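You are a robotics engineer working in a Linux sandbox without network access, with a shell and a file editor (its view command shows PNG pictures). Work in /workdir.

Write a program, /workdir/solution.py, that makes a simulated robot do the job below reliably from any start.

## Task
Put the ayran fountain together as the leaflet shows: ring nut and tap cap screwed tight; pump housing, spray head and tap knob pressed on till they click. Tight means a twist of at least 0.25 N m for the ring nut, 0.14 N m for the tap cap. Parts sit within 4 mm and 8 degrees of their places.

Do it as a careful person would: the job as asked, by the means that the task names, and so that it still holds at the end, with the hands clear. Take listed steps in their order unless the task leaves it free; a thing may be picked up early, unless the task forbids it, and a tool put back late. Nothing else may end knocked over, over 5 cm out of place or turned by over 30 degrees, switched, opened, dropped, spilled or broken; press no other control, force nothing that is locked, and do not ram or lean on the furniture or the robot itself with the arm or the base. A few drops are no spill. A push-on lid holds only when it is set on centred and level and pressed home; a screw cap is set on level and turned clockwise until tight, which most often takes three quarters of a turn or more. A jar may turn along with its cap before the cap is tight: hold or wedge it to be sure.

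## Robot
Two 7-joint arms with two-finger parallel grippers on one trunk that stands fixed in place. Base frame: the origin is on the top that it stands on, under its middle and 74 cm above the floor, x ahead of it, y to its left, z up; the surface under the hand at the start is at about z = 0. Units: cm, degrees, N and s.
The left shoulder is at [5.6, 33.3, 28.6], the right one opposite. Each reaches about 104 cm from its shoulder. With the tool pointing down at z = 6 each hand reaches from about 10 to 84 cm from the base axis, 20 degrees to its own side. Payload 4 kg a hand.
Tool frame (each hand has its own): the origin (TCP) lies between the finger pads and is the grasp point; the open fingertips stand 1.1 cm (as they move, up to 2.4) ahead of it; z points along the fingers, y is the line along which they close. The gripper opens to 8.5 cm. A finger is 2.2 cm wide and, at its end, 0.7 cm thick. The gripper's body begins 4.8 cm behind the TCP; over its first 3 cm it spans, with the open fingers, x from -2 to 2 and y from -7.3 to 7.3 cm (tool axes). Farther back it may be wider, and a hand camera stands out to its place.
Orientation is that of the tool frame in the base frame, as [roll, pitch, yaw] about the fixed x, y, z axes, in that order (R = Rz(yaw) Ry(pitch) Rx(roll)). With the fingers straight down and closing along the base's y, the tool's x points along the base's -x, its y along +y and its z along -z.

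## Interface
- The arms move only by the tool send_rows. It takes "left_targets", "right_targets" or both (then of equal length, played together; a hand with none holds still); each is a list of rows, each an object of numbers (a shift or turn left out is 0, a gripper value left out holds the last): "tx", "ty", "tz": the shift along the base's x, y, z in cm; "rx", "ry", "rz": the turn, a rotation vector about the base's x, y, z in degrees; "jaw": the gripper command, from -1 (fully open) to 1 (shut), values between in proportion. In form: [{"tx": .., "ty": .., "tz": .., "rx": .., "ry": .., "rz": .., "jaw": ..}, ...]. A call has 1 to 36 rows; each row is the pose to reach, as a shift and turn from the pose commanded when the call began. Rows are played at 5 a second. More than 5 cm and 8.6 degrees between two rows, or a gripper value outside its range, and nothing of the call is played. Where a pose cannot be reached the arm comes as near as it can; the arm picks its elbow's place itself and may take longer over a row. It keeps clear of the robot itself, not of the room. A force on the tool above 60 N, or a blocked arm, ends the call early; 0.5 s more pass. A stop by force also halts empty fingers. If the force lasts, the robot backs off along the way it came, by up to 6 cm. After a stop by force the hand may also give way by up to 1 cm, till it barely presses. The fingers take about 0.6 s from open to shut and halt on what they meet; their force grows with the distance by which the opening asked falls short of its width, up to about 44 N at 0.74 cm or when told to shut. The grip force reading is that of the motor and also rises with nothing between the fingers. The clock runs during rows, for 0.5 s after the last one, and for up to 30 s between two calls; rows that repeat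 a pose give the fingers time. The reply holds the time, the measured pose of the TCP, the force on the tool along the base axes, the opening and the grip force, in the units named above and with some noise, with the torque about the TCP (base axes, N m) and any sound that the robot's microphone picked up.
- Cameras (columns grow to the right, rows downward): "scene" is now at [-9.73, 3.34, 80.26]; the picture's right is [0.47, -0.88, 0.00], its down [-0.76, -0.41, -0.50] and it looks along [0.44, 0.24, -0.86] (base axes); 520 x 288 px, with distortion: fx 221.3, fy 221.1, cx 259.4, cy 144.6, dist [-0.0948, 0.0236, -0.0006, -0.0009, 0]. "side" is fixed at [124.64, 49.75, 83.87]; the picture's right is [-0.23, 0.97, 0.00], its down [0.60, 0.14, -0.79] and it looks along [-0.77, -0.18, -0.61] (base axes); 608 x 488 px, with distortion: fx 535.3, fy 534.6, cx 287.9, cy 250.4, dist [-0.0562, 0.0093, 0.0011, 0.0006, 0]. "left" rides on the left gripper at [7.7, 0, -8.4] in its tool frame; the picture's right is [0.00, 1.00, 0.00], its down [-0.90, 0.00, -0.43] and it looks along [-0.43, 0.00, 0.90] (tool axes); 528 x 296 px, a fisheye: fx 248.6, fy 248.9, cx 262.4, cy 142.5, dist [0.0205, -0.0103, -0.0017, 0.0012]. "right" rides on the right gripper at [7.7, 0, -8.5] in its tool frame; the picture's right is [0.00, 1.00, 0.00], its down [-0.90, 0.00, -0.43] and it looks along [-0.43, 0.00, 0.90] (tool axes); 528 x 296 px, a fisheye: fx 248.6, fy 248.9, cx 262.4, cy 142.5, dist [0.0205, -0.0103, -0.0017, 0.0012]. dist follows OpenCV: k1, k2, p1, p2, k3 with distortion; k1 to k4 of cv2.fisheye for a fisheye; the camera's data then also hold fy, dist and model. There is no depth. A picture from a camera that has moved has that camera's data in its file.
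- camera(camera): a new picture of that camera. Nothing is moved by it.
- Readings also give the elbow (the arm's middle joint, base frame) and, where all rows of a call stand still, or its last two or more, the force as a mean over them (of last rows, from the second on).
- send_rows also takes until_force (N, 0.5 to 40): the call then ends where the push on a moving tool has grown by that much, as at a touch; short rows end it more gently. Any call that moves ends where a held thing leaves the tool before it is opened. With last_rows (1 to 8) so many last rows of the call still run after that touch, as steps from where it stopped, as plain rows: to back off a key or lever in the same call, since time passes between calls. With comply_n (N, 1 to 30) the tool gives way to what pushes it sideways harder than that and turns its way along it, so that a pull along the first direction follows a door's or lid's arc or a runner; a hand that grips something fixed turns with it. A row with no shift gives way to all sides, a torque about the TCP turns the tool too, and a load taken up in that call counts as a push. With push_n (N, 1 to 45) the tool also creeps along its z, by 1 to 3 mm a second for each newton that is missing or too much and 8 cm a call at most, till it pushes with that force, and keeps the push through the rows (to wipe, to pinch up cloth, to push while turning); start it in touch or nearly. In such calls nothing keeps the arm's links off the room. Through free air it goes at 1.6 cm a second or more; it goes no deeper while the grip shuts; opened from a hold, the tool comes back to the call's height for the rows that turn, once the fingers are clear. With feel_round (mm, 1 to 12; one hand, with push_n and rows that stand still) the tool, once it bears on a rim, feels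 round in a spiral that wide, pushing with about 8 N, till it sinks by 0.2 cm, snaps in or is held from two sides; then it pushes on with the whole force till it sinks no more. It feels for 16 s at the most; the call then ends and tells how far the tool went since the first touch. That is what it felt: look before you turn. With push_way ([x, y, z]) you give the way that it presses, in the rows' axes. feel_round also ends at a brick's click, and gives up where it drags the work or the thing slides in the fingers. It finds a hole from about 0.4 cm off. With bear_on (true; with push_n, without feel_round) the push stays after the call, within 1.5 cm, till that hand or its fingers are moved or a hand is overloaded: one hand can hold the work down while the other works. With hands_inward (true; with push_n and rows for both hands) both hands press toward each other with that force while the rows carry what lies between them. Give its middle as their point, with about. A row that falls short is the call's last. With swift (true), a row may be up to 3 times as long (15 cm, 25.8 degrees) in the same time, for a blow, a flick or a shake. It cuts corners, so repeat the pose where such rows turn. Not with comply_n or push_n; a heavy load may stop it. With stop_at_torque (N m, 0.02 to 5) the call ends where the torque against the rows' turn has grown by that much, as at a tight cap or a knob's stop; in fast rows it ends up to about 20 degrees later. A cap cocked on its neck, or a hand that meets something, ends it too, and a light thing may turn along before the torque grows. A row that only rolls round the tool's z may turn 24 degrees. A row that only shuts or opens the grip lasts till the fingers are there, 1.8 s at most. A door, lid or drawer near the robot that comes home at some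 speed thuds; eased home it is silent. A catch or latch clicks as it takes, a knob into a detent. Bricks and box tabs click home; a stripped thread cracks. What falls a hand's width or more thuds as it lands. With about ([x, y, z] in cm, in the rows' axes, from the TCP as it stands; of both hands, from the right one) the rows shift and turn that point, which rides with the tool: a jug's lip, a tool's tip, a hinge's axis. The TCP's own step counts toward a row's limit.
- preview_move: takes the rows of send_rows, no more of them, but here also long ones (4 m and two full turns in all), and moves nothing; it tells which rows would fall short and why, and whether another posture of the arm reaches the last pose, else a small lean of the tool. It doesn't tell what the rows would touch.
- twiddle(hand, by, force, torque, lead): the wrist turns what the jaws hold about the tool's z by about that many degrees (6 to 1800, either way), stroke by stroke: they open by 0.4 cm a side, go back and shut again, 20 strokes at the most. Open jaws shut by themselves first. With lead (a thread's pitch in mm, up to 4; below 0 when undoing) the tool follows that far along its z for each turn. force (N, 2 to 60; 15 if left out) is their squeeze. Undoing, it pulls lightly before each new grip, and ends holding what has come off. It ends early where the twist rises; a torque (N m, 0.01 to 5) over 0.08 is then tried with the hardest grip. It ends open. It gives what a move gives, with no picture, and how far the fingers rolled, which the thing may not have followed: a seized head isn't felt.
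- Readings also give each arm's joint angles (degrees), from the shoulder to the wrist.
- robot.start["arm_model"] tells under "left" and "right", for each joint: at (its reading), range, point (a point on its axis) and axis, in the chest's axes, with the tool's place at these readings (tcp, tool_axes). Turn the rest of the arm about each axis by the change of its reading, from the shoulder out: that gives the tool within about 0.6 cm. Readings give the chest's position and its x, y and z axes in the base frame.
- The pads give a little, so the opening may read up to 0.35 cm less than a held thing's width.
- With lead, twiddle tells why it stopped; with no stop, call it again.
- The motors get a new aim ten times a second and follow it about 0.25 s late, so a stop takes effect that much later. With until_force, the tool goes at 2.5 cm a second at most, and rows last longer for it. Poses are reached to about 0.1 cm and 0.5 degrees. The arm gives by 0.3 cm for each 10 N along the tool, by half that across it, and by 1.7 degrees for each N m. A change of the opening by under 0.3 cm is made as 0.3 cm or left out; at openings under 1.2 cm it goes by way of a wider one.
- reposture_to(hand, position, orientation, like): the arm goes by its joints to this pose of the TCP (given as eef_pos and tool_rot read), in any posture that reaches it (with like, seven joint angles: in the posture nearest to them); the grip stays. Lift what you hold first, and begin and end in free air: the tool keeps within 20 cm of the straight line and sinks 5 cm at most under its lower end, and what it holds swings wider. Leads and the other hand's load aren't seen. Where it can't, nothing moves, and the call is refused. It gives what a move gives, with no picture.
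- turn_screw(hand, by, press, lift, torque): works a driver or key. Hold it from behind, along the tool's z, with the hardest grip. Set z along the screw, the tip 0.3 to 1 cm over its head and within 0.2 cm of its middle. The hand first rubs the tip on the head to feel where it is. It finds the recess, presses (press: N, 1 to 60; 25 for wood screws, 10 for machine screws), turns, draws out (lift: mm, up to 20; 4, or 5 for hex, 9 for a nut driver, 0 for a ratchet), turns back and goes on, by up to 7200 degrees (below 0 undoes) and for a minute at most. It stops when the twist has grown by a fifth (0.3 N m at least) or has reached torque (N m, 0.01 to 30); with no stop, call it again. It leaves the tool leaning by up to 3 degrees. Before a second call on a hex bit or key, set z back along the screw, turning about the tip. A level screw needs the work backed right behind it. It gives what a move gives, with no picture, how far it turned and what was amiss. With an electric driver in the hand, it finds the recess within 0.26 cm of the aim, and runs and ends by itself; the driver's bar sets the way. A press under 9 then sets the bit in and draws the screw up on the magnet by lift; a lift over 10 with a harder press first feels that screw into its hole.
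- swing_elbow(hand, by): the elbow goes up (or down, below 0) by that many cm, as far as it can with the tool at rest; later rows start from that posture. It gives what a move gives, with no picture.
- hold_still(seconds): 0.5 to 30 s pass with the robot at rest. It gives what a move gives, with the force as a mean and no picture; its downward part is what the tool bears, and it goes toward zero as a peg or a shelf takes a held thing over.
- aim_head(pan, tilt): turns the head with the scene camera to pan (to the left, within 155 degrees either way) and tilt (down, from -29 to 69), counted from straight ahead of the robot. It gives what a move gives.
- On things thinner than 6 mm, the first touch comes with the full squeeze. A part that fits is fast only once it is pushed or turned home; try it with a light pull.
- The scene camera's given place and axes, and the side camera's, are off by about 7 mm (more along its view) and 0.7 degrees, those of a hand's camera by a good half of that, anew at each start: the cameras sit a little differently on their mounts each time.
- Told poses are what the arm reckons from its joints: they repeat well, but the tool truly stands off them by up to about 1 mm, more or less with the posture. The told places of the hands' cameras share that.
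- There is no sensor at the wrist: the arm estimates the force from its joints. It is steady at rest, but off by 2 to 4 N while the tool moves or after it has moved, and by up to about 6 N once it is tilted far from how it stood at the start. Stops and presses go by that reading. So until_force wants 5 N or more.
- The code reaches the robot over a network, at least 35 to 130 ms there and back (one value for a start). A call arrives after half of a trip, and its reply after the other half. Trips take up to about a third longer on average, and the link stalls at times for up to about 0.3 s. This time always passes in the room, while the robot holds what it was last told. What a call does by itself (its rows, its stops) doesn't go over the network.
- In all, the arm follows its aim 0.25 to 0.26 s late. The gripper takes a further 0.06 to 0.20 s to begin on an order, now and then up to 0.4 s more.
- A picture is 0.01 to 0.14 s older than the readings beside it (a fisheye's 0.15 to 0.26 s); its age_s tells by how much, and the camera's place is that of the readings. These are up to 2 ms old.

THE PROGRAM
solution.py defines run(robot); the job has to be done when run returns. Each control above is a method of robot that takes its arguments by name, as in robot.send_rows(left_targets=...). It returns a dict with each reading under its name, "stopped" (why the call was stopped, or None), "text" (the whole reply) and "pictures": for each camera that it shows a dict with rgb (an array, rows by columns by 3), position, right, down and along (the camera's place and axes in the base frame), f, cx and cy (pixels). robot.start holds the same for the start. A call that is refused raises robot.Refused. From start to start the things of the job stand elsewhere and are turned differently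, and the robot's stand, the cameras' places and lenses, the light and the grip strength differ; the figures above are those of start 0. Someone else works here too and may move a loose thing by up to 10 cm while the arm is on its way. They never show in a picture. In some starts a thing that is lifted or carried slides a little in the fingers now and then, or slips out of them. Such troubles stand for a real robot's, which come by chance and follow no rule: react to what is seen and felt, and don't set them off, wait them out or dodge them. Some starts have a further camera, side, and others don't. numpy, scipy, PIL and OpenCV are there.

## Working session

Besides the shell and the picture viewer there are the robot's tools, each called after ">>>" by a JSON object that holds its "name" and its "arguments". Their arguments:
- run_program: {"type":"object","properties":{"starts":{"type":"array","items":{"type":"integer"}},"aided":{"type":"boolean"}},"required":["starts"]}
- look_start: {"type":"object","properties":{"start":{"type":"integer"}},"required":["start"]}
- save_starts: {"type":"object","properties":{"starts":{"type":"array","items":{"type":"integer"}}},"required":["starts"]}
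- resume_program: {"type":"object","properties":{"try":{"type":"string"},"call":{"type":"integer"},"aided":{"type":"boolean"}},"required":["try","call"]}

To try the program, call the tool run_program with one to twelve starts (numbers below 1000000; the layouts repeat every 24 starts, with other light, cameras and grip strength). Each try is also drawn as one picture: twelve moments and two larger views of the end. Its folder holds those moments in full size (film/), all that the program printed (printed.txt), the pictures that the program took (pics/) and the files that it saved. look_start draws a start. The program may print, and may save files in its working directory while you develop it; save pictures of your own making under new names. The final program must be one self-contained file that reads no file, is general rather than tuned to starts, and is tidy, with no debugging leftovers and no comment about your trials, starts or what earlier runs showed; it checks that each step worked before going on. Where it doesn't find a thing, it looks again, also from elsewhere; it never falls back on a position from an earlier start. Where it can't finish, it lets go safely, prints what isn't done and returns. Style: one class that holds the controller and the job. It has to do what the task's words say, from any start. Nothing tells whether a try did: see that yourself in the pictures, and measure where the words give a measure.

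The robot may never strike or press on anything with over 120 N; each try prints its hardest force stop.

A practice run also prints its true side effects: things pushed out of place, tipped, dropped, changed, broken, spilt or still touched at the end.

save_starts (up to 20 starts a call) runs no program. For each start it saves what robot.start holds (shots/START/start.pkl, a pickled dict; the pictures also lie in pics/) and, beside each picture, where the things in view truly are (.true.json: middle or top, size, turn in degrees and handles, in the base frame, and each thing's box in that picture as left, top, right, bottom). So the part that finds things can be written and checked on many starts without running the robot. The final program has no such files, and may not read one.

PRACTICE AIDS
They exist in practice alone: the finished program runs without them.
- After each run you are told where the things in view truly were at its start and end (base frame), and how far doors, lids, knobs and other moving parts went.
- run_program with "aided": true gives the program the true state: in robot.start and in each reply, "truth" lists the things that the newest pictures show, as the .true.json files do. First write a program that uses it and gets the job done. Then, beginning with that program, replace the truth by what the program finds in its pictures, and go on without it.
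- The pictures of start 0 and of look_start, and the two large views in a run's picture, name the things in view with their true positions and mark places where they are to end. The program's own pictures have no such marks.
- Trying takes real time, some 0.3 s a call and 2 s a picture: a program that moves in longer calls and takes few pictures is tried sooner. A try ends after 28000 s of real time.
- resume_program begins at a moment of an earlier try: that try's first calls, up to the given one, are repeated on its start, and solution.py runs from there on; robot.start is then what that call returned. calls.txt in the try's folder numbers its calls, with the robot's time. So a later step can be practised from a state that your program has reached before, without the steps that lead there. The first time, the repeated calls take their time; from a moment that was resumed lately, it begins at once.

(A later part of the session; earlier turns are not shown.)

```bash
cd /workdir; cat src/f_job.py
```

```text
    # ------------------------------------------------------------------ getting the lie of the table

    def survey(self):
        """Finds the fountain, the camera's seat on the hand, and all the parts."""
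        self.travel(pose(*PARKED), 'right')
        views, missing = [], [name for name in BLOTS if name not in RODS]
        for points in SURVEYS:
            views += self.overlook(points)
            self.learn_table_colour(views)
            if 'fountain' in missing and not self.find(['fountain'], views):
                self.circle_fountain(views)
                missing.remove('fountain')
            missing = self.find(missing, views)
            if not missing:
                break
        if 'fountain' in missing:
            raise RuntimeError('the fountain is nowhere to be seen')
        self.homes = np.array([frame[:3, 3] for name, frame in self.things.items() if name not in RODS])

    def circle_fountain(self, views):
        around = ((1, 3, 26, -270), (9, 0, 28, -270), (5, -6, 25, -180), (2, 8, 33, -180), (9, -2, 27, -90), (1, -4, 29, -90))
        close = self.tour([pose(self.things['fountain'][:3, 3] + place[:3], place[3]) for place in around])
        views = close + self.best_views('fountain', self.things['fountain'], views, 2)
        self.calibrate(views)
        ways = [self.settle('fountain', self.things['fountain'] @ pose(yaw=yaw), close[::2]) for yaw in (0, 90, 180, 270)]
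        self.things['fountain'] = max(ways, key=lambda way: way[1])[0]  # its plate is nearly square with its drum
        support = self.calibrate(views)
        self.note('calibrated', support)
        if support < 0.55:
            self.mount = np.eye(4)
            raise RuntimeError('the fountain is not where it seemed to be')

    def find_again(self, name):
        """Looks for a thing that may have moved or fallen: first around where it was, then all over the table."""
        last, views, tried = self.ground(middle_of(name, self.things.get(name, self.things['fountain']))), [], []
        for points in ([(*(last + 6 * heading(yaw))[:2], yaw) for yaw in (-90, -270)], *SURVEYS):
            views += self.overlook(points)
            standing = [pose(last)] * (name in RODS)  # a standing rod hardly shows from high up
            at_block = 'block' in self.things and gap(SHAPES['block'], into_frame(self.things['block'], last)) < 2
            if standing and (at_block or tried) and not self.find(['block'], views):
                standing = [self.things[name]]
            for guess in chain(standing, islice(self.search(name, views, last, tried), 2)):
                if self.inspect(name, guess):
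                    self.hindmost = min(self.hindmost, middle_of(name, self.things[name])[0] + 2)
                    return
                tried.append(middle_of(name, guess))
        raise RuntimeError(f'the {name} is nowhere to be seen')

    def close_views(self, name):
        """Looks at a thing from up to three sides, from where least hides it."""
        frame, view, chosen = self.things[name], self.look(), []
        yaws, backs, heights = np.array(list(product(range(-330, -29, 30), (0, 6, 12), (8, 14, 22)))).T
        hands = pose((*middle_of(name, frame)[:2], top_of(name, frame)), yaws) @ pose(np.c_[-backs, 0 * backs, heights])
        outlooks = [SimpleNamespace(**{**vars(view), 'camera': hand @ np.linalg.inv(view.hand) @ view.camera}) for hand in hands]
        points = into_base(frame, skin(name)) + UP / 2
        rooms = self.room(points, self.group(name))
        points = points[rooms >= min(np.median(rooms), 0)]
        worths = np.array([self.in_sight(outlook, name, points).mean() for outlook in outlooks])
        worths -= (backs + heights + abs(yaws + 180) / 30) / 100 + self.awkwardness(hands, hand_spheres(WIDE), backs=(0,))
        while len(chosen) < 3 and worths.max() > 0:
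            chosen.append(worths.argmax())
            worths -= ramp(abs((yaws - yaws[chosen[-1]] + 180) % 360 - 180), 90, 0)
        return [self.look_from(hands[index], WIDE) for index in sorted(chosen, reverse=True)]

    def inspect(self, name, guess):
        """Looks closely at what may be a thing, tells whether it is that, and if so notes how it stands or lies."""
        before, rests, guess = dict(self.things), rests_of(name), self.in_the_open(name, guess)
        spot = guess[:3, 3] if tilt_of(guess) < 1 else self.ground(middle_of(name, guess))
        self.enter(name, guess)
        views = self.close_views(name)
        if len(views) < 2:
            frame, support = guess, 0.0
        elif name in RODS:
            frame, support = max(self.lie(name, spot, views, rests[::2], True), self.lay(name, self.ground(spot), views), key=lambda fit: fit[1])
        elif name in FALLS:
            frame, support = self.lie(name, spot, views, {*rests, *range(20, min(rests[-1] + 81, 180), 20)}, True)
            support *= self.plausible(name, frame, views)
        else:
            frame, support = self.lie(name, spot, views, rests)
        self.note('inspected', name, frame, support)
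        self.enter(name, frame)
        found = support > (0.72 if self.near_leaflet(middle_of(name, frame)) else 0.56)
        if not found:
            self.things = before
        return found

    def fountain_stays(self, view):
        """Whether a view shows the fountain where it was, or too little of it to tell."""
        name = self.landmark()
        if len(self.edges_in(view, name, self.things[name])[0]) < 60:
            return True
        seen = self.sighted(name, self.things[name], [view], roam=0.6)
        return seen is not None and apart(seen, self.things[name]) < 0.6

    def sighted(self, name, frame, views, solids=None, roam=1.0):
        """A thing's pose near the one expected, or None if the views don't show it there."""
        seen, support = self.settle(name, frame, views, roam, solids)
        self.note('sighted', name, seen, support, (seen - frame)[:2, 3].round(2))
        return seen if support > 0.4 else None

    # ------------------------------------------------------------------ taking a part and setting it on

    def seat(self, name):
        """Where a part is to stand, at the table's height."""
        frame = self.things[STEPS[name].onto] @ pose((AHEAD.get(name, 0), 0, 0))
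        return pose(frame[:3, 3] * [1, 1, 0], angles(frame)[0])

    def found_on_seat(self, name):
        """Whether a part that slipped out of the fingers over its seat has landed there. Unless it is cocked it counts as set on."""
        expected = self.seat(name) @ pose(STEPS[name].rest * UP)
        if name not in self.things or np.linalg.norm((self.things[name] - expected)[:2, 3]) > 3:
            return False
        self.things[name] = expected
        views = self.close_views(name)
        fits = [self.refine(name, expected, views, 0.5, leaning=True)[1:]]
        if name in ('gasket', 'nut'):  # a ring may hang steeply from the boss
            fits.append(self.lie(name, self.ground(expected[:3, 3]), views, (40, 60), loose=True))
        seen, support = max(fits, key=lambda fit: fit[1])
        self.note('on seat', name, (seen - expected)[:3, 3].round(2), round(tilt_of(seen)), round(support, 2))
        if support < 0.56 or not self.plausible(name, seen, views):
            return False
        if tilt_of(seen) < 7 and np.linalg.norm((middle_of(name, seen) - expected[:3, 3])[:2]) < 0.3:
            self.placed.append(name)
        else:
            self.things[name] = seen
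        return True

    def plan(self, name):
        """The easiest way to hold a part: the hand's pose in the part's frame, and the part's turns at both ends."""
        grip, step = GRIPS[name], STEPS[name]
        turns = pose(yaw=np.arange(0, 360, 180 if name in TURNS else 15))
        spheres = np.vstack([hand_spheres(grip.opening), hand_spheres(grip.width)])
        plans, passed = [], (name, step.onto) if step.onto in RODS else (name,)
        for lean, way in product({0, grip.lean / 2, -grip.lean / 2, grip.lean, -grip.lean}, (1, -1) if grip.aside else (0,)):
            height = grip.height + FINGER / 2 * abs(np.sin(np.radians(lean)))
            hold = pose((0, way * grip.aside, height), pitch=lean) @ pose(tip_reach(grip.width) * UP)
            take = self.awkwardness(self.things[name] @ turns @ hold, spheres, skip=(name,))
            put = self.awkwardness(self.seat(name) @ pose(step.rest * UP) @ turns @ hold, spheres, skip=passed)
            plans.append((take.min() + put.min() + abs(lean) * (0.3 if grip.height < 0.5 else 0.03), hold, turns[take.argmin()], turns[put.argmin()]))
        best = min(plans, key=lambda plan: plan[0])
        self.note('plan', name, np.round([plan[0] for plan in plans], 1), angles(best[1]).round())
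        return best[1:]

    def take(self, name):
        """Picks a part up, and returns the turn with which it is to be set on."""
        grip = GRIPS[name]
        top = top_of(name, np.eye(4))
        for _ in range(4):
            self.set_right(name)
            hold, turn, final_turn = self.plan(name)
            if self.awkwardness((self.things[name] @ turn @ hold)[None], hand_spheres(grip.opening), skip=(name,)) > 25 and self.nudge(name):
                self.find_again(name)
                continue
            expected = self.things[name] @ turn
            view = self.look_from(expected @ hold @ pose((max(top + 2.5, 6.5 - expected[2, 3]) - grip.height) * UP), grip.opening)
            seen = self.sighted(name, expected, [view])
            if seen is None:
                self.find_again(name)
                continue
            self.things[name] = seen
            if apart(seen, expected) < 0.6:
                self.glide(seen @ hold @ pose((top - grip.height + 1.0) * UP))
                self.pick(name, grip, hold)
                return final_turn
        raise RuntimeError('it would not stay in sight')

    def pick(self, name, grip, hold):
        """Takes the open hand to this pose in a part's frame, grips the part and lifts it."""
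        self.close_on(name, grip, {'left': self.things[name] @ hold})
        cocked = 1 < tilt_of(self.held.origin) < 60  # pulled straight up it would jam
        if (cocked and self.carry(eased(name, self.load()), 0.2, touch=15)) or self.carry(pose(3 * UP) @ self.load(), 1.0, touch=15):
            self.let_go(self.load())
            raise RuntimeError('it is stuck')
        self.note('lifted', name)
        self.glide(self.hand() @ pose(5 * UP))

    def close_on(self, name, grip, goals):
        """Lowers open hands round a part, sees that it is still there, and grips it."""
        origin = self.things[name]
        for side, goal in goals.items():
            if self.glide(goal, 0.5, side, touch=8):
                raise RuntimeError('the fingers met something on their way to it')
            self.glide(goal, side=side)
        seen = self.sighted(name, origin, [self.look()]) if tilt_of(origin) < 1 else origin
        if seen is None or apart(seen, origin) > 0.6:
            raise RuntimeError('it is not between the fingers')
        self.set_jaws(0, goals, by_way_of=np.linspace(grip.opening, grip.width - 0.3, 5)[1:] if grip.width > 1.2 else ())
        if not all(self.grips(grip, side) for side in goals):
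            raise RuntimeError('the fingers did not close on it')
        del self.things[name]
        self.heard = ''
        self.held = SimpleNamespace(name=name, grip=grip, origin=origin, goals=goals, grasp=np.linalg.inv(self.hand()) @ origin)
        self.note('gripped', name)

    def grips(self, grip, side):
        """Whether a hand's opening is that of this grip."""
        return max(grip.width - 0.7, 0.15) < self.now[f'{side}_width'] < grip.width + 0.3

    def load(self):
        return self.hand() @ self.held.grasp

    def carry(self, goal, step=2.0, touch=None):
        """Takes the held part to a pose in a straight line. With touch (N) it stops at that push."""
        if len(self.held.goals) == 1:
            return self.glide(goal @ np.linalg.inv(self.held.grasp), step, touch=touch)
        frames = paced([[np.r_[frame[:3, 3], angles(frame)] for frame in (self.load(), goal)]], step)
        for piece in np.array_split(frames, -(-len(frames) // 34)):
            rows = self.rows(self.load(), piece if touch else np.concatenate([piece, piece[[-1, -1]]]))
            if self.call('send_rows', left_targets=rows, right_targets=rows, about=(self.load() - self.hand('right'))[:3, 3].tolist(),
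                         **({'until_force': touch} if touch else {}))['stopped']:
                if not touch:
                    raise RuntimeError('the hands did not get where they were sent')
                return True
        return False

    def hover(self, goal):
        """Brings the held part from above to a pose in free air."""
        if len(self.held.goals) == 1:
            self.travel(goal @ np.linalg.inv(self.held.grasp) @ pose(3 * UP))
        else:
            for frame in (self.load(), goal):
                self.carry(pose((STEPS['basin'].entry + 2 - frame[2, 3]) * UP) @ frame)
        self.carry(goal)
        self.note('hover', self.held.name, goal)

    def line_up(self, view):
        """Takes from one view of the held part over the fountain how the two stand to each other."""
        load = self.load()

        def placing(x):
            return pose(x[:3]) @ load @ pose((0, 0, 0), 0, *x[3:]), self.mount
        x, support = self.fit(self.held.name, [view], placing, (1, 1, 1, 10, 10), roam=0.6)
        fountain = self.sighted('fountain', self.things['fountain'], [view], roam=0.4)
        self.note('line up', x.round(2), round(support, 2))
        if fountain is None or support < 0.5:
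            raise RuntimeError('it is not over its seat')
        self.held.grasp = np.linalg.inv(self.hand()) @ placing(x)[0]
        self.things['fountain'][:3, 3] = fountain[:3, 3]

    def lower(self, goal, leeway=0.3):
        """Lowers the held part till it bears, feels round or pushes if that is too soon, and tells whether it got to the goal."""
        self.carry(pose(-0.4 * UP) @ goal, 0.2, touch=7)
        both = len(self.held.goals) == 2
        if self.load()[2, 3] > goal[2, 3] + leeway:
            self.note('feel', self.held.name, self.load()[2, 3])
            if not both and self.call('send_rows', left_targets=[{}] * 2, push_n=9, feel_round=6, push_way=[0, 0, -1])['stopped']:
                leeway = 1.0  # it is in, and may have slid in the fingers
            self.carry(pose((goal[2, 3] - 0.4 - self.load()[2, 3]) * UP) @ self.load(), 0.2, touch=18 if both else 7)
        self.note('set', self.held.name, self.load()[2, 3])
        return self.load()[2, 3] < goal[2, 3] + leeway

    def put(self, name, turn):
        """Sees that the fountain is still in its place, sets the held part on its seat and lets go of it."""
        step = STEPS[name]
        above, low = turn @ pose((step.entry + 1.5) * UP), step.entry < CLEAR
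        self.hover(self.seat(name) @ (pose((3, 0, CLEAR)) @ turn if low else above))
< truncated lines 258-305 >
...me, and its new pose.

        With may_shift it may instead be laid down at a handier place, as a rod has to be that leans on something.
        """
        lying, rests, takes = self.things[name], rests_of(name), []
        tilt, level = round(tilt_of(lying)), np.degrees(np.arctan2(lying[2, 1], lying[2, 0]))
        turns = pose(yaw=(0, 180) if name in TURNS else level + np.arange(0, 360, 15))
        if name in RODS:
            aims = [0] if tilt < 30 else [0] * (tilt == rests[1]) + [rests[1]] * (may_shift or tilt != rests[1])
        else:
            aims = [aim for aim in (20, *rests) if -15 < tilt - aim < 112 and (may_shift or aim < max(tilt - 25, 21))]
        for aim in aims:
            places = self.free_places(name, aim)
            later = aim / 15 + np.linalg.norm(places[:, :2, 3] - lying[:2, 3], axis=1) / 15 + self.brink(places)
            if aim > 20:
                later += np.min([self.effort(name, grip, places @ hold) for grip, hold in righting_holds(name, aim, max(aim - 90, 0), (9,))
                                 if grip.height > 4 or name not in RODS], 0)
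            for grip, hold in righting_holds(name, tilt, aim):
                costs = self.effort(name, grip, lying @ turns @ hold) + abs(grip.lean - 5) / 20 + self.dice.random() / 2
                if costs.min() < 12:
                    takes.append((costs.min() + later.min(), grip, turns[costs.argmin()], hold, places, later - later.min()))
        best, best_cost = None, 50
        for cost, grip, turn, hold, places, later in sorted(takes, key=lambda take: take[0]):
            if cost > best_cost - 1:
                break
            wound = [winding(joints(frames @ hold, 'left'), 'left') for frames in (lying @ turn, places)]
            later = later + abs(wound[1] - wound[0]) / 80
            some = np.argsort(later + strain(places @ hold, 'left'))[:40]
            costs = cost + later[some] + self.effort(name, grip, places[some] @ hold)
            if costs.min() < best_cost:
                best, best_cost = (grip, turn, hold, places[some[costs.argmin()]]), costs.min()
        self.note('righting', name, tilt, 'cost', round(best_cost, 1), 'least', len(takes) and round(min(take[0] for take in takes), 1), best and (round(tilt_of(best[3])), best[0].height, best[0].lean, self.effort(name, best[0], (lying @ best[1] @ best[2])[None]).round(1), stance(lying @ best[1] @ best[2], 'left').round(), stance(best[3] @ best[2], 'left').round()))
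        return best

    def nudge(self, name):
        """Pushes a part out of a spot that is too tight for the fingers, with their shut tips, and tells whether it could."""
        frame, spheres = self.things[name], hand_spheres(0)
        body = into_base(frame, skin(name))

        def stroke(rows):  # rows of [the fingertips' stance, the way that they push]
            return pose(rows[:, :3], *rows[:, 3:6].T) @ pose(tip_reach(0) * UP), 5 * heading(rows[:, 6])

        def own_gap(hands):
            return (gap(SHAPES[name], into_frame(frame, spread_over(hands, spheres[:, :3]))) - spheres[:, 3]).min(1)

        def cost(rows):
            hands, shifts = stroke(rows)
            faults = [0.25 - tip_height(hands, 0, 0), 0.6 + own_gap(pose(shifts / 3) @ hands),
                      *(0.15 - own_gap(hands @ pose(back * UP)) for back in (0, 1.5, 4))]
            costs = 200 * np.maximum(faults, 0).sum(0)
            for share, softness in ((0, 0.3), (0.5, 0.5), (1, 1.5)):
                rooms = self.room(body + (0.2 + 0.5 * share) * shifts[:, None], (name,)).min(1)
                costs += 20 * np.exp(-rooms / softness) + self.awkwardness(pose(share * shifts) @ hands, spheres, skip=(name,), backs=(0, 5))
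            return costs
        ways = self.dice.uniform(0, 360, 1500)
        rows = np.c_[self.dice.choice(body, len(ways)) - 1.5 * heading(ways), self.dice.normal(0, (360, 15, 15), (len(ways), 3)), ways]
        least, row = self.breed(cost, rows, (1, 1, 0.5, 30, 12, 12, 20), (1, 0.8, 0.6, 0.5, 0.4, 0.3, 0.2, 0.1, 0.1))
        self.note('nudge', name, least.round(1), row.round(1))
        if least > 80:
            return False
        (hand,), (shift,) = stroke(row[None])
        self.travel(hand @ pose(6 * UP), width=0)
        if not self.glide(hand, 0.5, touch=8):
            self.glide(pose(shift) @ hand, 0.4, touch=10)
        self.glide(self.hand() @ pose(6 * UP), 1.0, touch=15)
        return True

    def move(self, name, grip, turn, hold, place):
        """Takes a fallen part and leaves it in a new pose."""
        self.things[name] = self.things[name] @ turn
        self.travel(self.things[name] @ hold @ pose(6 * UP), width=grip.opening)
        self.pick(name, grip, hold)
        self.hover(pose(3 * UP) @ place)
        self.lower(place, 1.0)
        self.let_go(place)

    def set_right(self, name):
        """Stands a part up if it has fallen over, by up to a quarter turn for each grip."""
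        for count in range(6):
            if tilt_of(self.things[name]) < 1:
                return
            plan = self.plan_righting(name, count < 3)
            if plan:
                self.move(name, *plan)
            elif not self.nudge(name):
                raise RuntimeError('there is no room for the fingers where it lies')
            self.find_again(name)
            if plan and name in TURNS and self.things[name][:3, 2] @ plan[-1][:3, 2] < -0.9:  # on end, its two faces look alike
                middle = middle_of(name, self.things[name])
                self.things[name] = pose(middle, 180) @ pose(-middle) @ self.things[name]
        raise RuntimeError('it would not stay upright')

    # ------------------------------------------------------------------ the basin

    def handle_holds(self, frames, side, handles):
        """How hard it is for a hand to hold the basin at these poses by these handles, either way round, and those holds."""
        grip = GRIPS['basin']
        holds = np.concatenate([pose((0, SIDES[handle] * grip.aside, grip.height + tip_reach(grip.width)), [-90, 90]) for handle in handles])
        costs = [self.awkwardness(frames @ hold, self.bulk(grip.opening), side, ('basin',), (0, 5)) for hold in holds]
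        return np.transpose(costs) + 0.5 * np.arange(len(holds)), holds

    def grip_basin(self, sides, goal):
        """Grips the basin with both hands or with one, in the way that is easiest here and at the goal."""
        basin, goals = self.things['basin'], {}
        for side in sides:
            costs, holds = self.handle_holds(np.array([basin, goal]), side, [side] if len(sides) == 2 else SIDES)
            goals[side] = basin @ holds[costs.sum(0).argmin()]
            self.travel(goals[side] @ pose(5 * UP), side, GRIPS['basin'].opening)
        self.close_on('basin', GRIPS['basin'], goals)

    def handier_place(self):
        """A pose near the basin's own at which both arms reach its handles much better, if there is one."""
        moves = np.array(list(product((0, 3, 6, -3), (0, 3, 6, -3, -6), (0, 15, 30, -15, -30))))
        frames = self.things['basin'] @ pose(moves * [1, 1, 0], moves[:, 2])
        costs = sum(self.handle_holds(frames, side, [side])[0].min(1) for side in SIDES)
        costs += np.exp(-self.gaps(frames, self.bulk(0, 'basin', np.eye(4))[len(hand_spheres(0)):], ('basin',)).min(1) / 0.5) * 20
        costs += np.linalg.norm(moves * [1, 1, 0.2], axis=1) / 2
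        self.note('handier', moves[costs.argmin()], costs[0].round(1), costs.min().round(1))
        return frames[costs.argmin()] if costs.min() < costs[0] - 1 else None

    def take_basin(self):
        """Picks the basin up with both hands, after the left has drawn it to where the right can reach it."""
        for _ in range(4):
            views = self.tour(self.things['basin'] @ pose([(3, 4, 20), (3, -4, 20), (0, 0, 22)], [-270, -90, -180]))
            seen = self.sighted('basin', self.things['basin'], views)
            if seen is None:
                self.find_again('basin')
                continue
            self.things['basin'] = seen
            handier = self.handier_place()
            if handier is None:
                break
            self.grip_basin(['left'], handier)
            self.carry(handier, 0.5)
            self.let_go(handier)
        else:
            raise RuntimeError('it would not stay in sight and reach')
        self.grip_basin(SIDES, self.seat('basin') @ pose(STEPS['basin'].rest * UP))
        self.carry(seen @ pose(2 * UP), 0.5)
        self.note('lifted', 'basin')
        return np.eye(4)

    # ------------------------------------------------------------------ making a part fast

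    def over(self, name, height, width, turn=0):
        """The easiest pose of an upright hand, turned by about that much, with its fingertips that high over a part's foot."""
        yaws = np.arange(0, 360, 15)
        hands = pose(self.things[name][:3, 3] + (height + tip_reach(width)) * UP, yaws)
        costs = self.awkwardness(hands, self.bulk(width), skip=(name,), backs=(0, 5))
        turns = abs((yaws - angles(self.hand())[0] + 180) % 360 - 180)
        return hands[(costs + abs(turns - turn) / 200).argmin()]

    def screw(self, name):
        """Turns a part clockwise till it is tight."""
        grip, (twist, squeeze, lead) = GRIPS[name], SCREWS[name]
        goal = self.over(name, grip.height, grip.width)
        self.travel(goal @ pose(4 * UP), width=grip.width + 0.8)
        if self.glide(goal, 0.4, touch=8):
            raise RuntimeError('the fingers met something on their way to it')
        for _ in range(6):
            reply = self.call('twiddle', hand='left', by=720, force=squeeze, torque=twist, lead=lead)
            self.note('twiddle', name, reply['stopped'], reply.get('fingers rolled'), reply.get('strokes'), self.here().round(2))
            if 'torque asked for' in (reply['stopped'] or ''):
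                break
            self.glide(pose((*goal[:2, 3], self.hand()[2, 3]), angles(self.hand())[0]))
        else:
            raise RuntimeError('it did not get tight')
        self.glide(self.hand() @ pose(4 * UP), 1.0)

    def press(self, name):
        """Presses a part home with the fingertips, each push harder and across the last, and feels that it is there."""
        step = STEPS[name]
        for count, force in enumerate(CLICK_PUSHES if name in CLICKS else PUSHES):
            goal = self.over(name, step.felt, step.apart, 90 if count else 0)
            self.travel(goal @ pose(2.5 * UP), width=step.apart)
            deep = pose((step.home - self.things[name][2, 3] - 2.0) * UP) @ goal
            for push in (7, force):
                self.glide(deep, 0.2, touch=push)
                height = self.hand()[2, 3] - tip_reach(self.now['left_width']) - step.felt
                self.note('pressed', name, push, round(height - step.home, 2), self.heard, self.now['left_width'])
                if height < step.home + 0.2 and self.clicked(name):
                    break
            self.glide(goal @ pose(2.5 * UP), 1.0, width=step.apart + 0.8)
            if height < step.home + 0.2 and self.clicked(name):
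                return
        raise RuntimeError('it would not go home')

    def clicked(self, name):
        """Whether a part that has to click has done so, and has not sprung off since."""
        return name not in CLICKS or self.heard.rfind('snap') > self.heard.rfind('pop')

    def confirm(self, name):
        """Sees that a part stands in its place."""
        step = STEPS[name]
        expected = self.seat(name) @ pose(step.home * UP)
        self.things[name] = expected
        if name == 'basin':
            views = self.tour(expected @ pose([(3, 0, 15), (12, 0, 12)], [-90, -180]))
        elif name in TURNS:
            views = [self.look_from(self.hand() @ pose(4 * UP))]
        else:
            top = max(solid.z1 for solid in SHAPES[name])
            views = [self.look_from(self.over(name, max(top, step.entry - step.home) + 3, 4), 4)]
        seen = self.sighted(name, expected, views, roam=0.5)
        if seen is None or apart(seen, expected) > 0.5:
            raise RuntimeError('it does not stand in its place')
        self.things[name] = seen

    # ------------------------------------------------------------------ the job

    def free_hands(self):
        """Sets down what the hands hold, where it came from, and draws them back empty."""
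        held = self.held
        if held and all(self.grips(held.grip, side) for side in held.goals):
            self.hover(pose(4 * UP) @ held.origin)
            self.lower(held.origin, 1.0)
            self.let_go(held.origin)
        elif held:
            self.things[held.name], self.held = pose(self.load()[:3, 3] * [1, 1, 0], angles(self.load())[0]), None
            for side in sorted(held.goals, key=lambda side: self.grips(held.grip, side)):
                if self.grips(held.grip, side):
                    self.glide(pose((self.hand(side) - held.goals[side])[2, 3] * UP) @ held.goals[side], 1.0, side)
                    self.glide(held.goals[side], 0.4, side, touch=20)
                self.open_and_rise(held.grip.opening, [side])
        else:
            for side in SIDES:
                if self.hand(side)[2, 3] < 36:
                    self.open_and_rise(max(self.now[f'{side}_width'], 0) + 0.8, [side])

    def fit_part(self, name):
        """Does one step of the leaflet."""
        unsure, self.unsure, self.hindmost = self.unsure, False, self.homes[:, 0].min()
        if (unsure or name == 'basin') and not all(map(self.fountain_stays, self.overlook([(*self.things['fountain'][:2, 3], -180)]))):
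            self.find_again(self.landmark())
        if name not in self.placed and (unsure or name not in self.things) and not self.found_on_seat(name):
            self.find_again(name)
        if name not in self.placed:
            self.put(name, self.take_basin() if name == 'basin' else self.take(name))
        if name in SCREWS:
            self.screw(name)
        if STEPS[name].felt:
            self.press(name)
        self.confirm(name)

    def persist(self, step, *arguments):
        """Does a step, afresh each time that something goes wrong, and tells whether it got done."""
        for attempt in range(ATTEMPTS):
            try:
                if attempt:
                    self.free_hands()
                step(*arguments)
                return True
            except (RuntimeError, self.robot.Refused) as trouble:
                self.say(': '.join([*arguments, str(trouble)]))
                self.unsure = True
        return False

    def say(self, words):
        print(words)

    def run(self):
        left = list(STEPS)
        if self.persist(self.survey):
            while left and self.persist(self.fit_part, left[0]):
                left.pop(0)
        self.persist(self.free_hands)
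        print('Not done: ' + ', '.join(left) if left else 'The fountain is put together.')
```

```bash
cd /workdir; sed -n 255,310p src/f_job.py; sed -n 1,150p src/a_head.py
```

```text
        step = STEPS[name]
        above, low = turn @ pose((step.entry + 1.5) * UP), step.entry < CLEAR
        self.hover(self.seat(name) @ (pose((3, 0, CLEAR)) @ turn if low else above))
        view = self.look()
        if name != 'basin' and not self.fountain_stays(view):
            raise RuntimeError('the fountain has been moved')
        if low:
            self.hover(self.seat(name) @ above)
        if name == 'gasket':
            self.line_up(view)
            self.carry(self.seat(name) @ above)
            self.note('hover', name, self.seat(name) @ above)
        seat = self.seat(name) @ turn
        if not self.lower(seat @ pose(step.rest * UP), 1.0 if name in GUIDED else 0.3):
            self.carry(self.seat(name) @ above, 1.0)
            raise RuntimeError('it would not go on')
        if name == 'piston':
            self.carry(pose((step.home - 0.3 - self.load()[2, 3]) * UP) @ self.load(), 0.3, touch=32)
        self.placed.append(name)
        self.let_go(seat @ pose(min(self.load()[2, 3], step.rest) * UP))

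    def let_go(self, place):
        held, self.things[self.held.name], self.held = self.held, place, None
        self.open_and_rise(held.grip.width + 1.0, held.goals)

    def open_and_rise(self, width, sides):
        self.set_jaws(width, sides)
        for side in sides:
            self.glide(self.hand(side) @ pose(5 * UP), 1.0, side, touch=15)
        if 'right' in sides:
            self.travel(pose(*PARKED), 'right')

    # ------------------------------------------------------------------ a part that has fallen over

    def free_places(self, name, tilt):
        """Poses at which there is room to set a part down at this tilt."""
        places = np.array([pose(point, yaw) for point in self.homes for yaw in range(0, 360, 30)]) @ resting(name, tilt)
        rooms = self.room(spread_over(places, skin(name)), (name,)).min(1)
        return places[rooms >= min(4 if name in RODS else 1.5, rooms.max())]

    def effort(self, name, grip, hands):
        """How hard it is to take a fallen part, or to leave it, at each pose of the hand; endless where it can't be done."""
        spheres, costs = np.vstack([hand_spheres(grip.opening), hand_spheres(grip.width)]), np.full(len(hands), np.inf)
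        able = (hands[:, 2, 2] > 0.4) & (tip_height(hands, grip.opening, grip.width) > 0) & (strain(hands, 'left') < 10)
        if able.any():
            costs[able] = sum(self.awkwardness(pose(rise * UP) @ hands[able], spheres, skip=(name,), backs=backs)
                              for rise, backs in ((0, (0, 3, 8)), (3, (0, 6))))
        return costs

    def plan_righting(self, name, may_shift):
        """The easiest way to get a fallen part nearer to upright: the grip, its turn, the hand's pose in its frame, and its new pose.

        With may_shift it may instead be laid down at a handier place, as a rod has to be that leans on something.
        """
        lying, rests, takes = self.things[name], rests_of(name), []
        tilt, level = round(tilt_of(lying)), np.degrees(np.arctan2(lying[2, 1], lying[2, 0]))
"""Puts the ayran fountain together, guided by the camera on the left hand.

Lengths are in cm, angles in degrees. A pose is a 4 x 4 matrix. A thing's own frame has its origin
in the middle of its foot, z up and x the way it faces. A hand's frame has its origin at the TCP,
z up along the arm and its camera towards -x. A stance is a pose as [x, y, z, yaw, pitch, roll].
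"""
from collections import namedtuple
from functools import cache
from itertools import chain, islice, product
from types import SimpleNamespace

import cv2
import numpy as np
from scipy.optimize import least_squares
from scipy.spatial.transform import Rotation

UP = np.array([0.0, 0.0, 1.0])
SIDES = {'left': 1, 'right': -1}
SHOULDER, UPPER_ARM, FOREARM, WRIST = np.array([6.0, 33.0, 28.6]), 42.1, 31.4, 30.95
WIDE, FINGER = 8.5, 2.2
PARKED = (48, -30, 44), -120  # where the right hand waits
CLEAR, CARRY = 15.0, 7.5  # how high an empty hand and a held part cross the table, in case something has been moved
ATTEMPTS = 8

# Shapes are made of upright solids. "edges" names the lines that a picture shows of a solid:
# t and b the edges of its top and bottom, r its rims and s its sides where they are part of the
# shape's contour; with f they count only from afar.
Solid = namedtuple('Solid', 'z0 z1 r0 r1 wall x y half_x half_y edges')


def drum(z0, z1, r0, r1=None, wall=0.0, at=(0.0, 0.0), edges='trs'):
    return Solid(z0, z1, r0, r0 if r1 is None else r1, wall, *at, 0.0, 0.0, edges)


def box(z0, z1, size, wall=0.0, at=(0.0, 0.0), edges='t'):
    return Solid(z0, z1, 0.0, 0.0, wall, *at, size[0] / 2, size[1] / 2, edges)


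TAP = TRAY_SEAT = 14.8
SHAPES = {
    'fountain': [box(0, 1.2, (28, 19), at=(4.5, 0)), box(1.2, 2.0, (6.6, 10), wall=0.4, at=(TRAY_SEAT, 0), edges=''),
                 box(11.5, 13, (3.8, 3), at=(10.5, 0), edges=''), box(13, 16.55, (1.3, 3), at=(11.75, 0), edges=''),
                 drum(1.2, 13.2, 8.9, edges=''), drum(13.2, 13.6, 7.36, edges='t'), drum(13.2, 14.25, 8.57, wall=1.21, edges='t'),
                 drum(13.5, 16.6, 2.3, edges=''), drum(16.6, 16.85, 2.3, 2.1, edges='t'), drum(16.85, 18.7, 0.3, edges='')],
    'block': [*[drum(2.6, 2.7, 0.95, at=(0, y), edges='t') for y in (-2.8, 2.8)], box(0, 2.7, (5, 11))],
    'tray': [box(0, 0.3, (5.6, 9), edges='b'), box(0, 2.2, (5.6, 9), wall=0.3)],
    'grid': [box(0, 0.4, (4.5, 7.3), edges='tf'), box(0, 0.4, (4.5, 8.1), edges='b'),
             *[box(0, 2, (4.5, 0.4), at=(0, y), edges='ts') for y in (-3.85, 3.85)]],
    'gasket': [drum(0, 0.75, 2.88, wall=0.43)],
    'basin': [drum(0, 0.15, 7.5, wall=5.05, edges='t'), box(0.5, 2, (5.5, 1.4), at=(11, 0), edges=''),
              *[box(4.6, 5.6, (3.9, 2.6), at=(0, y)) for y in (-11.5, 11.5)],
              drum(0, 5.7, 1.2, wall=0.47, at=(TAP, 0)), drum(0, 6, 7.7, 10.65, wall=0.38, edges='t')],
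    'nut': [drum(0, 1.45, 2.9, wall=0.51)],
    'impeller': [drum(0, 0.3, 1.9, edges='tbrs'), drum(0.3, 1.65, 0.72, wall=0.42, edges='t')],
    'housing': [drum(0, 3.0, 2.7, wall=0.45, edges='brs'), drum(2.6, 3.0, 2.7, edges='t'), drum(3.0, 5.25, 1.25, wall=0.42)],
    'riser': [drum(3.6, 4.0, 1.3), drum(0, 10.5, 0.8, wall=0.2)],
    'dish': [drum(0, 0.3, 3.3, edges='t'), drum(0, 1.4, 3.4, 4.58, wall=0.3), drum(0.3, 3.35, 1.3, wall=0.48)],
    'head': [drum(0, 1.2, 1.2, wall=0.37, edges='brs'), drum(1.2, 1.95, 2.0, edges='tbrs'), drum(1.95, 2.7, 2.0, 0.8, edges='rs')],
    'piston': [drum(0, 3.2, 0.7), drum(3.2, 8.2, 0.4)],
    'cap': [drum(0, 1.55, 1.59, wall=0.33, edges='brs'), drum(1.25, 1.55, 1.59, wall=1.13, edges='tb')],
    'knob': [drum(0, 1.8, 1.15, 1.2, wall=0.68, edges='brs'), drum(1.8, 2.1, 1.2, 1.0, edges='rs'), drum(2.1, 2.4, 1.0, 0.6, edges='rs')],
}
ROBOT = [drum(0, 12, 5), drum(12, 80, 2.5), *[drum(*size, at=(6, y)) for size in ((0, 22, 5.2), (22, 36, 7)) for y in (-33, 33)]]
LEAFLET = [Solid(0, 27, 10, 0, 0, -45, 65, 30, 25, '')]  # the room kept free for it behind the hindmost part
# After how many degrees a thing looks the same again, and the step in which its turn is searched for.
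TURNS = {'fountain': (360, 2), 'basin': (360, 1.5), 'block': (180, 6), 'tray': (180, 6), 'grid': (180, 6)}

# A thing seen from above: a ring of its colour at a height, from "hole" to "inner", and none of it beyond "outer".
Blot = namedtuple('Blot', 'colour height hole inner outer')
BLOTS = {
    'fountain': Blot('dark', 14.2, 7.4, 8.5, 9.0), 'basin': Blot('copper', 4.0, 0, 9.0, 11.5),
    'block': Blot('wood', 2.0, 0, 2.6, 6.2), 'tray': Blot('blue', 1.2, 0, 2.8, 5.3),
    'dish': Blot('copper', 1.0, 0, 4.0, 5.0), 'gasket': Blot('red', 0.4, 2.3, 3.0, 3.3),
    'impeller': Blot('blue', 0.5, 0, 1.7, 2.3), 'housing': Blot('white', 2.8, 0, 2.3, 3.6),
    'cap': Blot('gold', 1.0, 0, 1.5, 2.0), 'head': Blot('gold', 1.7, 0, 1.8, 2.4),
    'nut': Blot('dark', 0.75, 2.2, 3.0, 3.4), 'knob': Blot('dark', 1.2, 0, 1.1, 1.7),
    'grid': Blot('striped', 0.4, 0, 2.2, 4.9), 'riser': Blot('shiny', 1.2, 0, 1.5, 5.5), 'piston': Blot('white', 0.7, 0, 1.2, 4.4),
}
HUES = {'red': (4, 14), 'copper': (45, 8), 'wood': (62, 6), 'gold': (84, 12), 'blue': (225, 20)}

# How a part is taken: the fingertips' height over its foot, how far off its middle they pinch a wall,
# the opening beforehand, the width then held, and how far the hand may lean.
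Grip = namedtuple('Grip', 'height aside opening width lean')
GRIPS = {
    'tray': Grip(1.5, 4.35, 1.8, 0.3, 25), 'grid': Grip(0.9, 3.87, 1.8, 0.4, 25), 'gasket': Grip(0.2, 2.54, 2.0, 0.65, 0),
    'basin': Grip(3.4, 11.9, 6.0, 4.0, 0), 'nut': Grip(0.35, 0, 7.2, 5.88, 16), 'impeller': Grip(0.03, 0, 5.2, 3.77, 24),
    'housing': Grip(3.2, 0, 4.2, 2.47, 25), 'riser': Grip(7.6, 0, 3.2, 1.61, 40), 'dish': Grip(1.3, 0, 4.0, 2.57, 30),
    'head': Grip(0.7, 0, 5.4, 4.0, 40), 'piston': Grip(6.0, 0, 2.4, 0.84, 40), 'cap': Grip(0.3, 0, 4.6, 3.19, 0),
    'knob': Grip(0.4, 0, 3.8, 2.4, 15),
}
# The leaflet's steps: what a part goes onto, and its foot's height where it meets that, where the hand
# leaves it, and where it is home. Fingertips that far apart then feel for it at that height over its foot.
Step = namedtuple('Step', 'onto entry rest home apart felt')
STEPS = {
    'tray': Step('fountain', 2.0, 1.2, 1.2, None, None), 'grid': Step('tray', 3.4, 2.6, 2.6, None, None),
    'gasket': Step('fountain', 16.85, 16.65, 13.5, 5.0, 0.75), 'basin': Step('fountain', 18.7, 14.3, 14.3, None, None),
    'nut': Step('fountain', 16.85, 15.3, 14.7, 5.0, 1.5), 'impeller': Step('fountain', 18.7, 16.9, 16.9, 1.0, 1.65),
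    'housing': Step('fountain', 18.7, 16.45, 16.3, 3.2, 3.0), 'riser': Step('housing', 21.55, 19.35, 19.35, 0.5, 10.5),
    'dish': Step('riser', 29.85, 23.35, 23.35, 2.0, 3.35), 'head': Step('riser', 29.85, 29.3, 28.6, 0.5, 2.7),
    'piston': Step('basin', 20.05, 19.7, 14.9, 0.0, 8.15), 'cap': Step('piston', 23.05, 19.4, 18.9, 1.6, 1.6),
    'knob': Step('piston', 23.05, 22.05, 21.9, 0.0, 2.35),
}
# A part that has fallen: the tilts at which it rests by itself, and where along it it is pinched, with its width there.
Fall = namedtuple('Fall', 'rests pinches')
FALLS = {
    'tray': Fall((0, 90, 180), {1.1: 5.6}), 'grid': Fall((0, 90, 180), {0.6: 4.55}), 'gasket': Fall((0,), {}),
    'nut': Fall((0, 90, 180), {0.75: 5.88}), 'impeller': Fall((0, 103, 180), {0.4: 3.77}), 'dish': Fall((0,), {2.4: 2.57}),
    'housing': Fall((0, 90, 180), {1.5: 5.4, 4.4: 2.47}), 'head': Fall((0, 90, 180), {1.5: 4.0}),
    'riser': Fall((0, 94, 180), dict.fromkeys((1.5, 5.8, 7.0, 8.2, 9.4), 1.61)), 'cap': Fall((0, 90, 180), {0.8: 3.19}),
    'piston': Fall((0, 90), {1.5: 1.4, 4.9: 0.84, 6.0: 0.84, 7.2: 0.84}), 'knob': Fall((0, 90, 180), {1.0: 2.4}),
}
DECKS = {'fountain': (7.4, 13.5), 'basin': (9.0, 14.7)}  # radius and height of the floor on which a part may land
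RODS = ('riser', 'piston')  # they come standing in the drying block
AHEAD = {'tray': TRAY_SEAT, 'piston': TAP}  # how far ahead of the middle of what it goes onto a part sits
GUIDED = ('basin', 'nut', 'impeller', 'riser', 'dish')  # nothing can stop them in the last cm before they rest
SCREWS = {'nut': (0.5, 30, 1.0), 'cap': (0.3, 25, 1.67)}  # twist in N m, squeeze in N, pitch in mm
CLICKS = ('housing', 'head', 'knob')
PUSHES, CLICK_PUSHES = (12, 14, 20, 30, 40), (25, 33, 40, 40)

# Rounds of [x, y, yaw] from which the left hand looks over the table.
SURVEYS = (((35, 76, -90), (35, 48, -90), (35, 22, -90), (35, -10, -90), (35, -8, -270), (35, 18, -270), (35, 44, -270), (35, 62, -270)),
           ((24, 78, -180), (42, 70, -180), (50, 45, -180), (30, 50, -180), (48, 15, -180), (24, 8, -180), (30, -14, -180)))
CELL = 0.4
TABLE = np.stack(np.meshgrid(np.arange(-6, 66, CELL), np.arange(-46, 100, CELL), [0.0]), -1)[:, :, 0]


def heading(angle):
    angle = np.radians(angle)
    return np.stack([np.cos(angle), np.sin(angle), 0 * angle], -1)


def pose(position=(0, 0, 0), yaw=0.0, pitch=0.0, roll=0.0):
    """A pose, or a stack of them where any of the arguments is a list."""
    turns = np.stack(np.broadcast_arrays(yaw, pitch, roll), -1)
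    result = np.tile(np.eye(4), np.broadcast_shapes(turns.shape[:-1], np.shape(position)[:-1]) + (1, 1))
    result[..., :3, :3] = Rotation.from_euler('ZYX', turns, degrees=True).as_matrix()
    result[..., :3, 3] = position
    return result


HOLES = pose([(0, 2.8, 0.5), (0, -2.8, 0.5)])  # where rods stand in the drying block


def angles(frame):
    return Rotation.from_matrix(frame[:3, :3]).as_euler('ZYX', degrees=True)


def into_base(frame, points):
    return np.asarray(points) @ frame[:3, :3].T + frame[:3, 3]
```

```bash
cd /workdir; ls runs/066_start375 runs/066_start375/film; cat runs/066_start375/printed.txt; head -150 runs/066_start375/calls.txt
```

```text
runs/066_start375:
calls.txt
film
film.png
pics
printed.txt
solution.py

runs/066_start375/film:
00_0s.png
01_26s.png
02_65s.png
03_101s.png
04_147s.png
05_184s.png
06_258s.png
07_327s.png
08_585s.png
09_724s.png
10_988s.png
11_1095s.png
basin: the fingers met something on their way to it
The fountain is put together.
1 4.2 s send_rows
2 6.6 s reposture_to
3 7.8 s send_rows
4 11.3 s send_rows
5 11.3 s camera
6 13.8 s send_rows
7 13.9 s camera
8 16.2 s send_rows
9 16.3 s camera
10 19.0 s send_rows
11 21.2 s reposture_to
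12 22.4 s send_rows
13 22.4 s camera
14 25.8 s send_rows
15 28.8 s send_rows
16 31.0 s reposture_to
17 32.2 s send_rows
18 32.3 s camera
19 34.6 s send_rows
20 34.7 s camera
21 37.0 s send_rows
22 39.1 s reposture_to
23 40.3 s send_rows
24 40.4 s camera
25 42.4 s send_rows
26 44.9 s reposture_to
27 46.1 s send_rows
28 46.2 s camera
29 54.1 s send_rows
30 56.5 s reposture_to
31 57.7 s send_rows
32 57.8 s camera
33 59.4 s send_rows
34 59.5 s camera
35 63.0 s send_rows
36 63.1 s camera
37 65.0 s send_rows
38 65.1 s camera
39 68.6 s send_rows
40 68.7 s camera
41 70.2 s send_rows
42 70.2 s camera
43 88.4 s send_rows
44 88.5 s camera
45 90.0 s send_rows
46 91.4 s send_rows
47 92.6 s send_rows
48 92.7 s camera
49 94.3 s send_rows
50 96.1 s send_rows
51 97.7 s send_rows
52 100.6 s send_rows
53 102.0 s send_rows
54 102.1 s camera
55 104.2 s send_rows
56 105.6 s send_rows
57 109.0 s send_rows
58 110.6 s send_rows
59 113.2 s send_rows
60 114.5 s send_rows
61 114.6 s camera
62 117.7 s send_rows
63 120.2 s send_rows
64 120.3 s camera
65 121.7 s send_rows
66 123.3 s send_rows
67 124.5 s send_rows
68 124.6 s camera
69 126.5 s send_rows
70 128.2 s send_rows
71 129.8 s send_rows
72 131.9 s send_rows
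73 133.7 s send_rows
74 135.5 s send_rows
75 136.9 s send_rows
76 137.0 s camera
77 138.9 s send_rows
78 140.3 s send_rows
79 142.2 s send_rows
80 146.8 s send_rows
81 148.1 s send_rows
82 149.9 s send_rows
83 152.5 s send_rows
84 153.8 s send_rows
85 153.8 s camera
86 156.1 s send_rows
87 158.0 s send_rows
88 159.9 s reposture_to
89 161.1 s send_rows
90 161.1 s camera
91 162.8 s send_rows
92 164.2 s send_rows
93 165.4 s send_rows
94 165.5 s camera
95 167.1 s send_rows
96 168.9 s send_rows
97 170.5 s send_rows
98 174.4 s send_rows
99 175.8 s send_rows
100 175.9 s camera
101 177.3 s send_rows
102 180.1 s send_rows
103 181.9 s send_rows
104 184.5 s send_rows
105 186.0 s send_rows
106 190.5 s send_rows
107 194.2 s send_rows
108 196.4 s send_rows
109 197.7 s send_rows
110 199.5 s reposture_to
111 200.6 s send_rows
112 200.7 s camera
113 202.7 s send_rows
114 202.7 s camera
115 206.1 s send_rows
116 207.7 s reposture_to
117 208.9 s send_rows
118 208.9 s camera
119 212.4 s send_rows
120 212.5 s camera
121 216.4 s send_rows
122 219.9 s send_rows
123 222.7 s send_rows
124 223.9 s send_rows
125 226.1 s send_rows
126 227.7 s send_rows
127 230.3 s send_rows
128 231.9 s send_rows
129 234.5 s send_rows
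130 237.5 s send_rows
131 241.2 s send_rows
132 241.3 s camera
133 244.9 s send_rows
134 245.0 s camera
135 247.8 s camera
136 250.8 s send_rows
137 253.4 s send_rows
138 253.5 s camera
139 257.8 s send_rows
140 257.8 s camera
141 261.3 s send_rows
142 263.9 s reposture_to
143 265.1 s send_rows
144 265.1 s camera
145 273.8 s send_rows
146 273.9 s camera
147 277.4 s send_rows
148 279.9 s reposture_to
149 281.1 s send_rows
150 281.2 s camera
```

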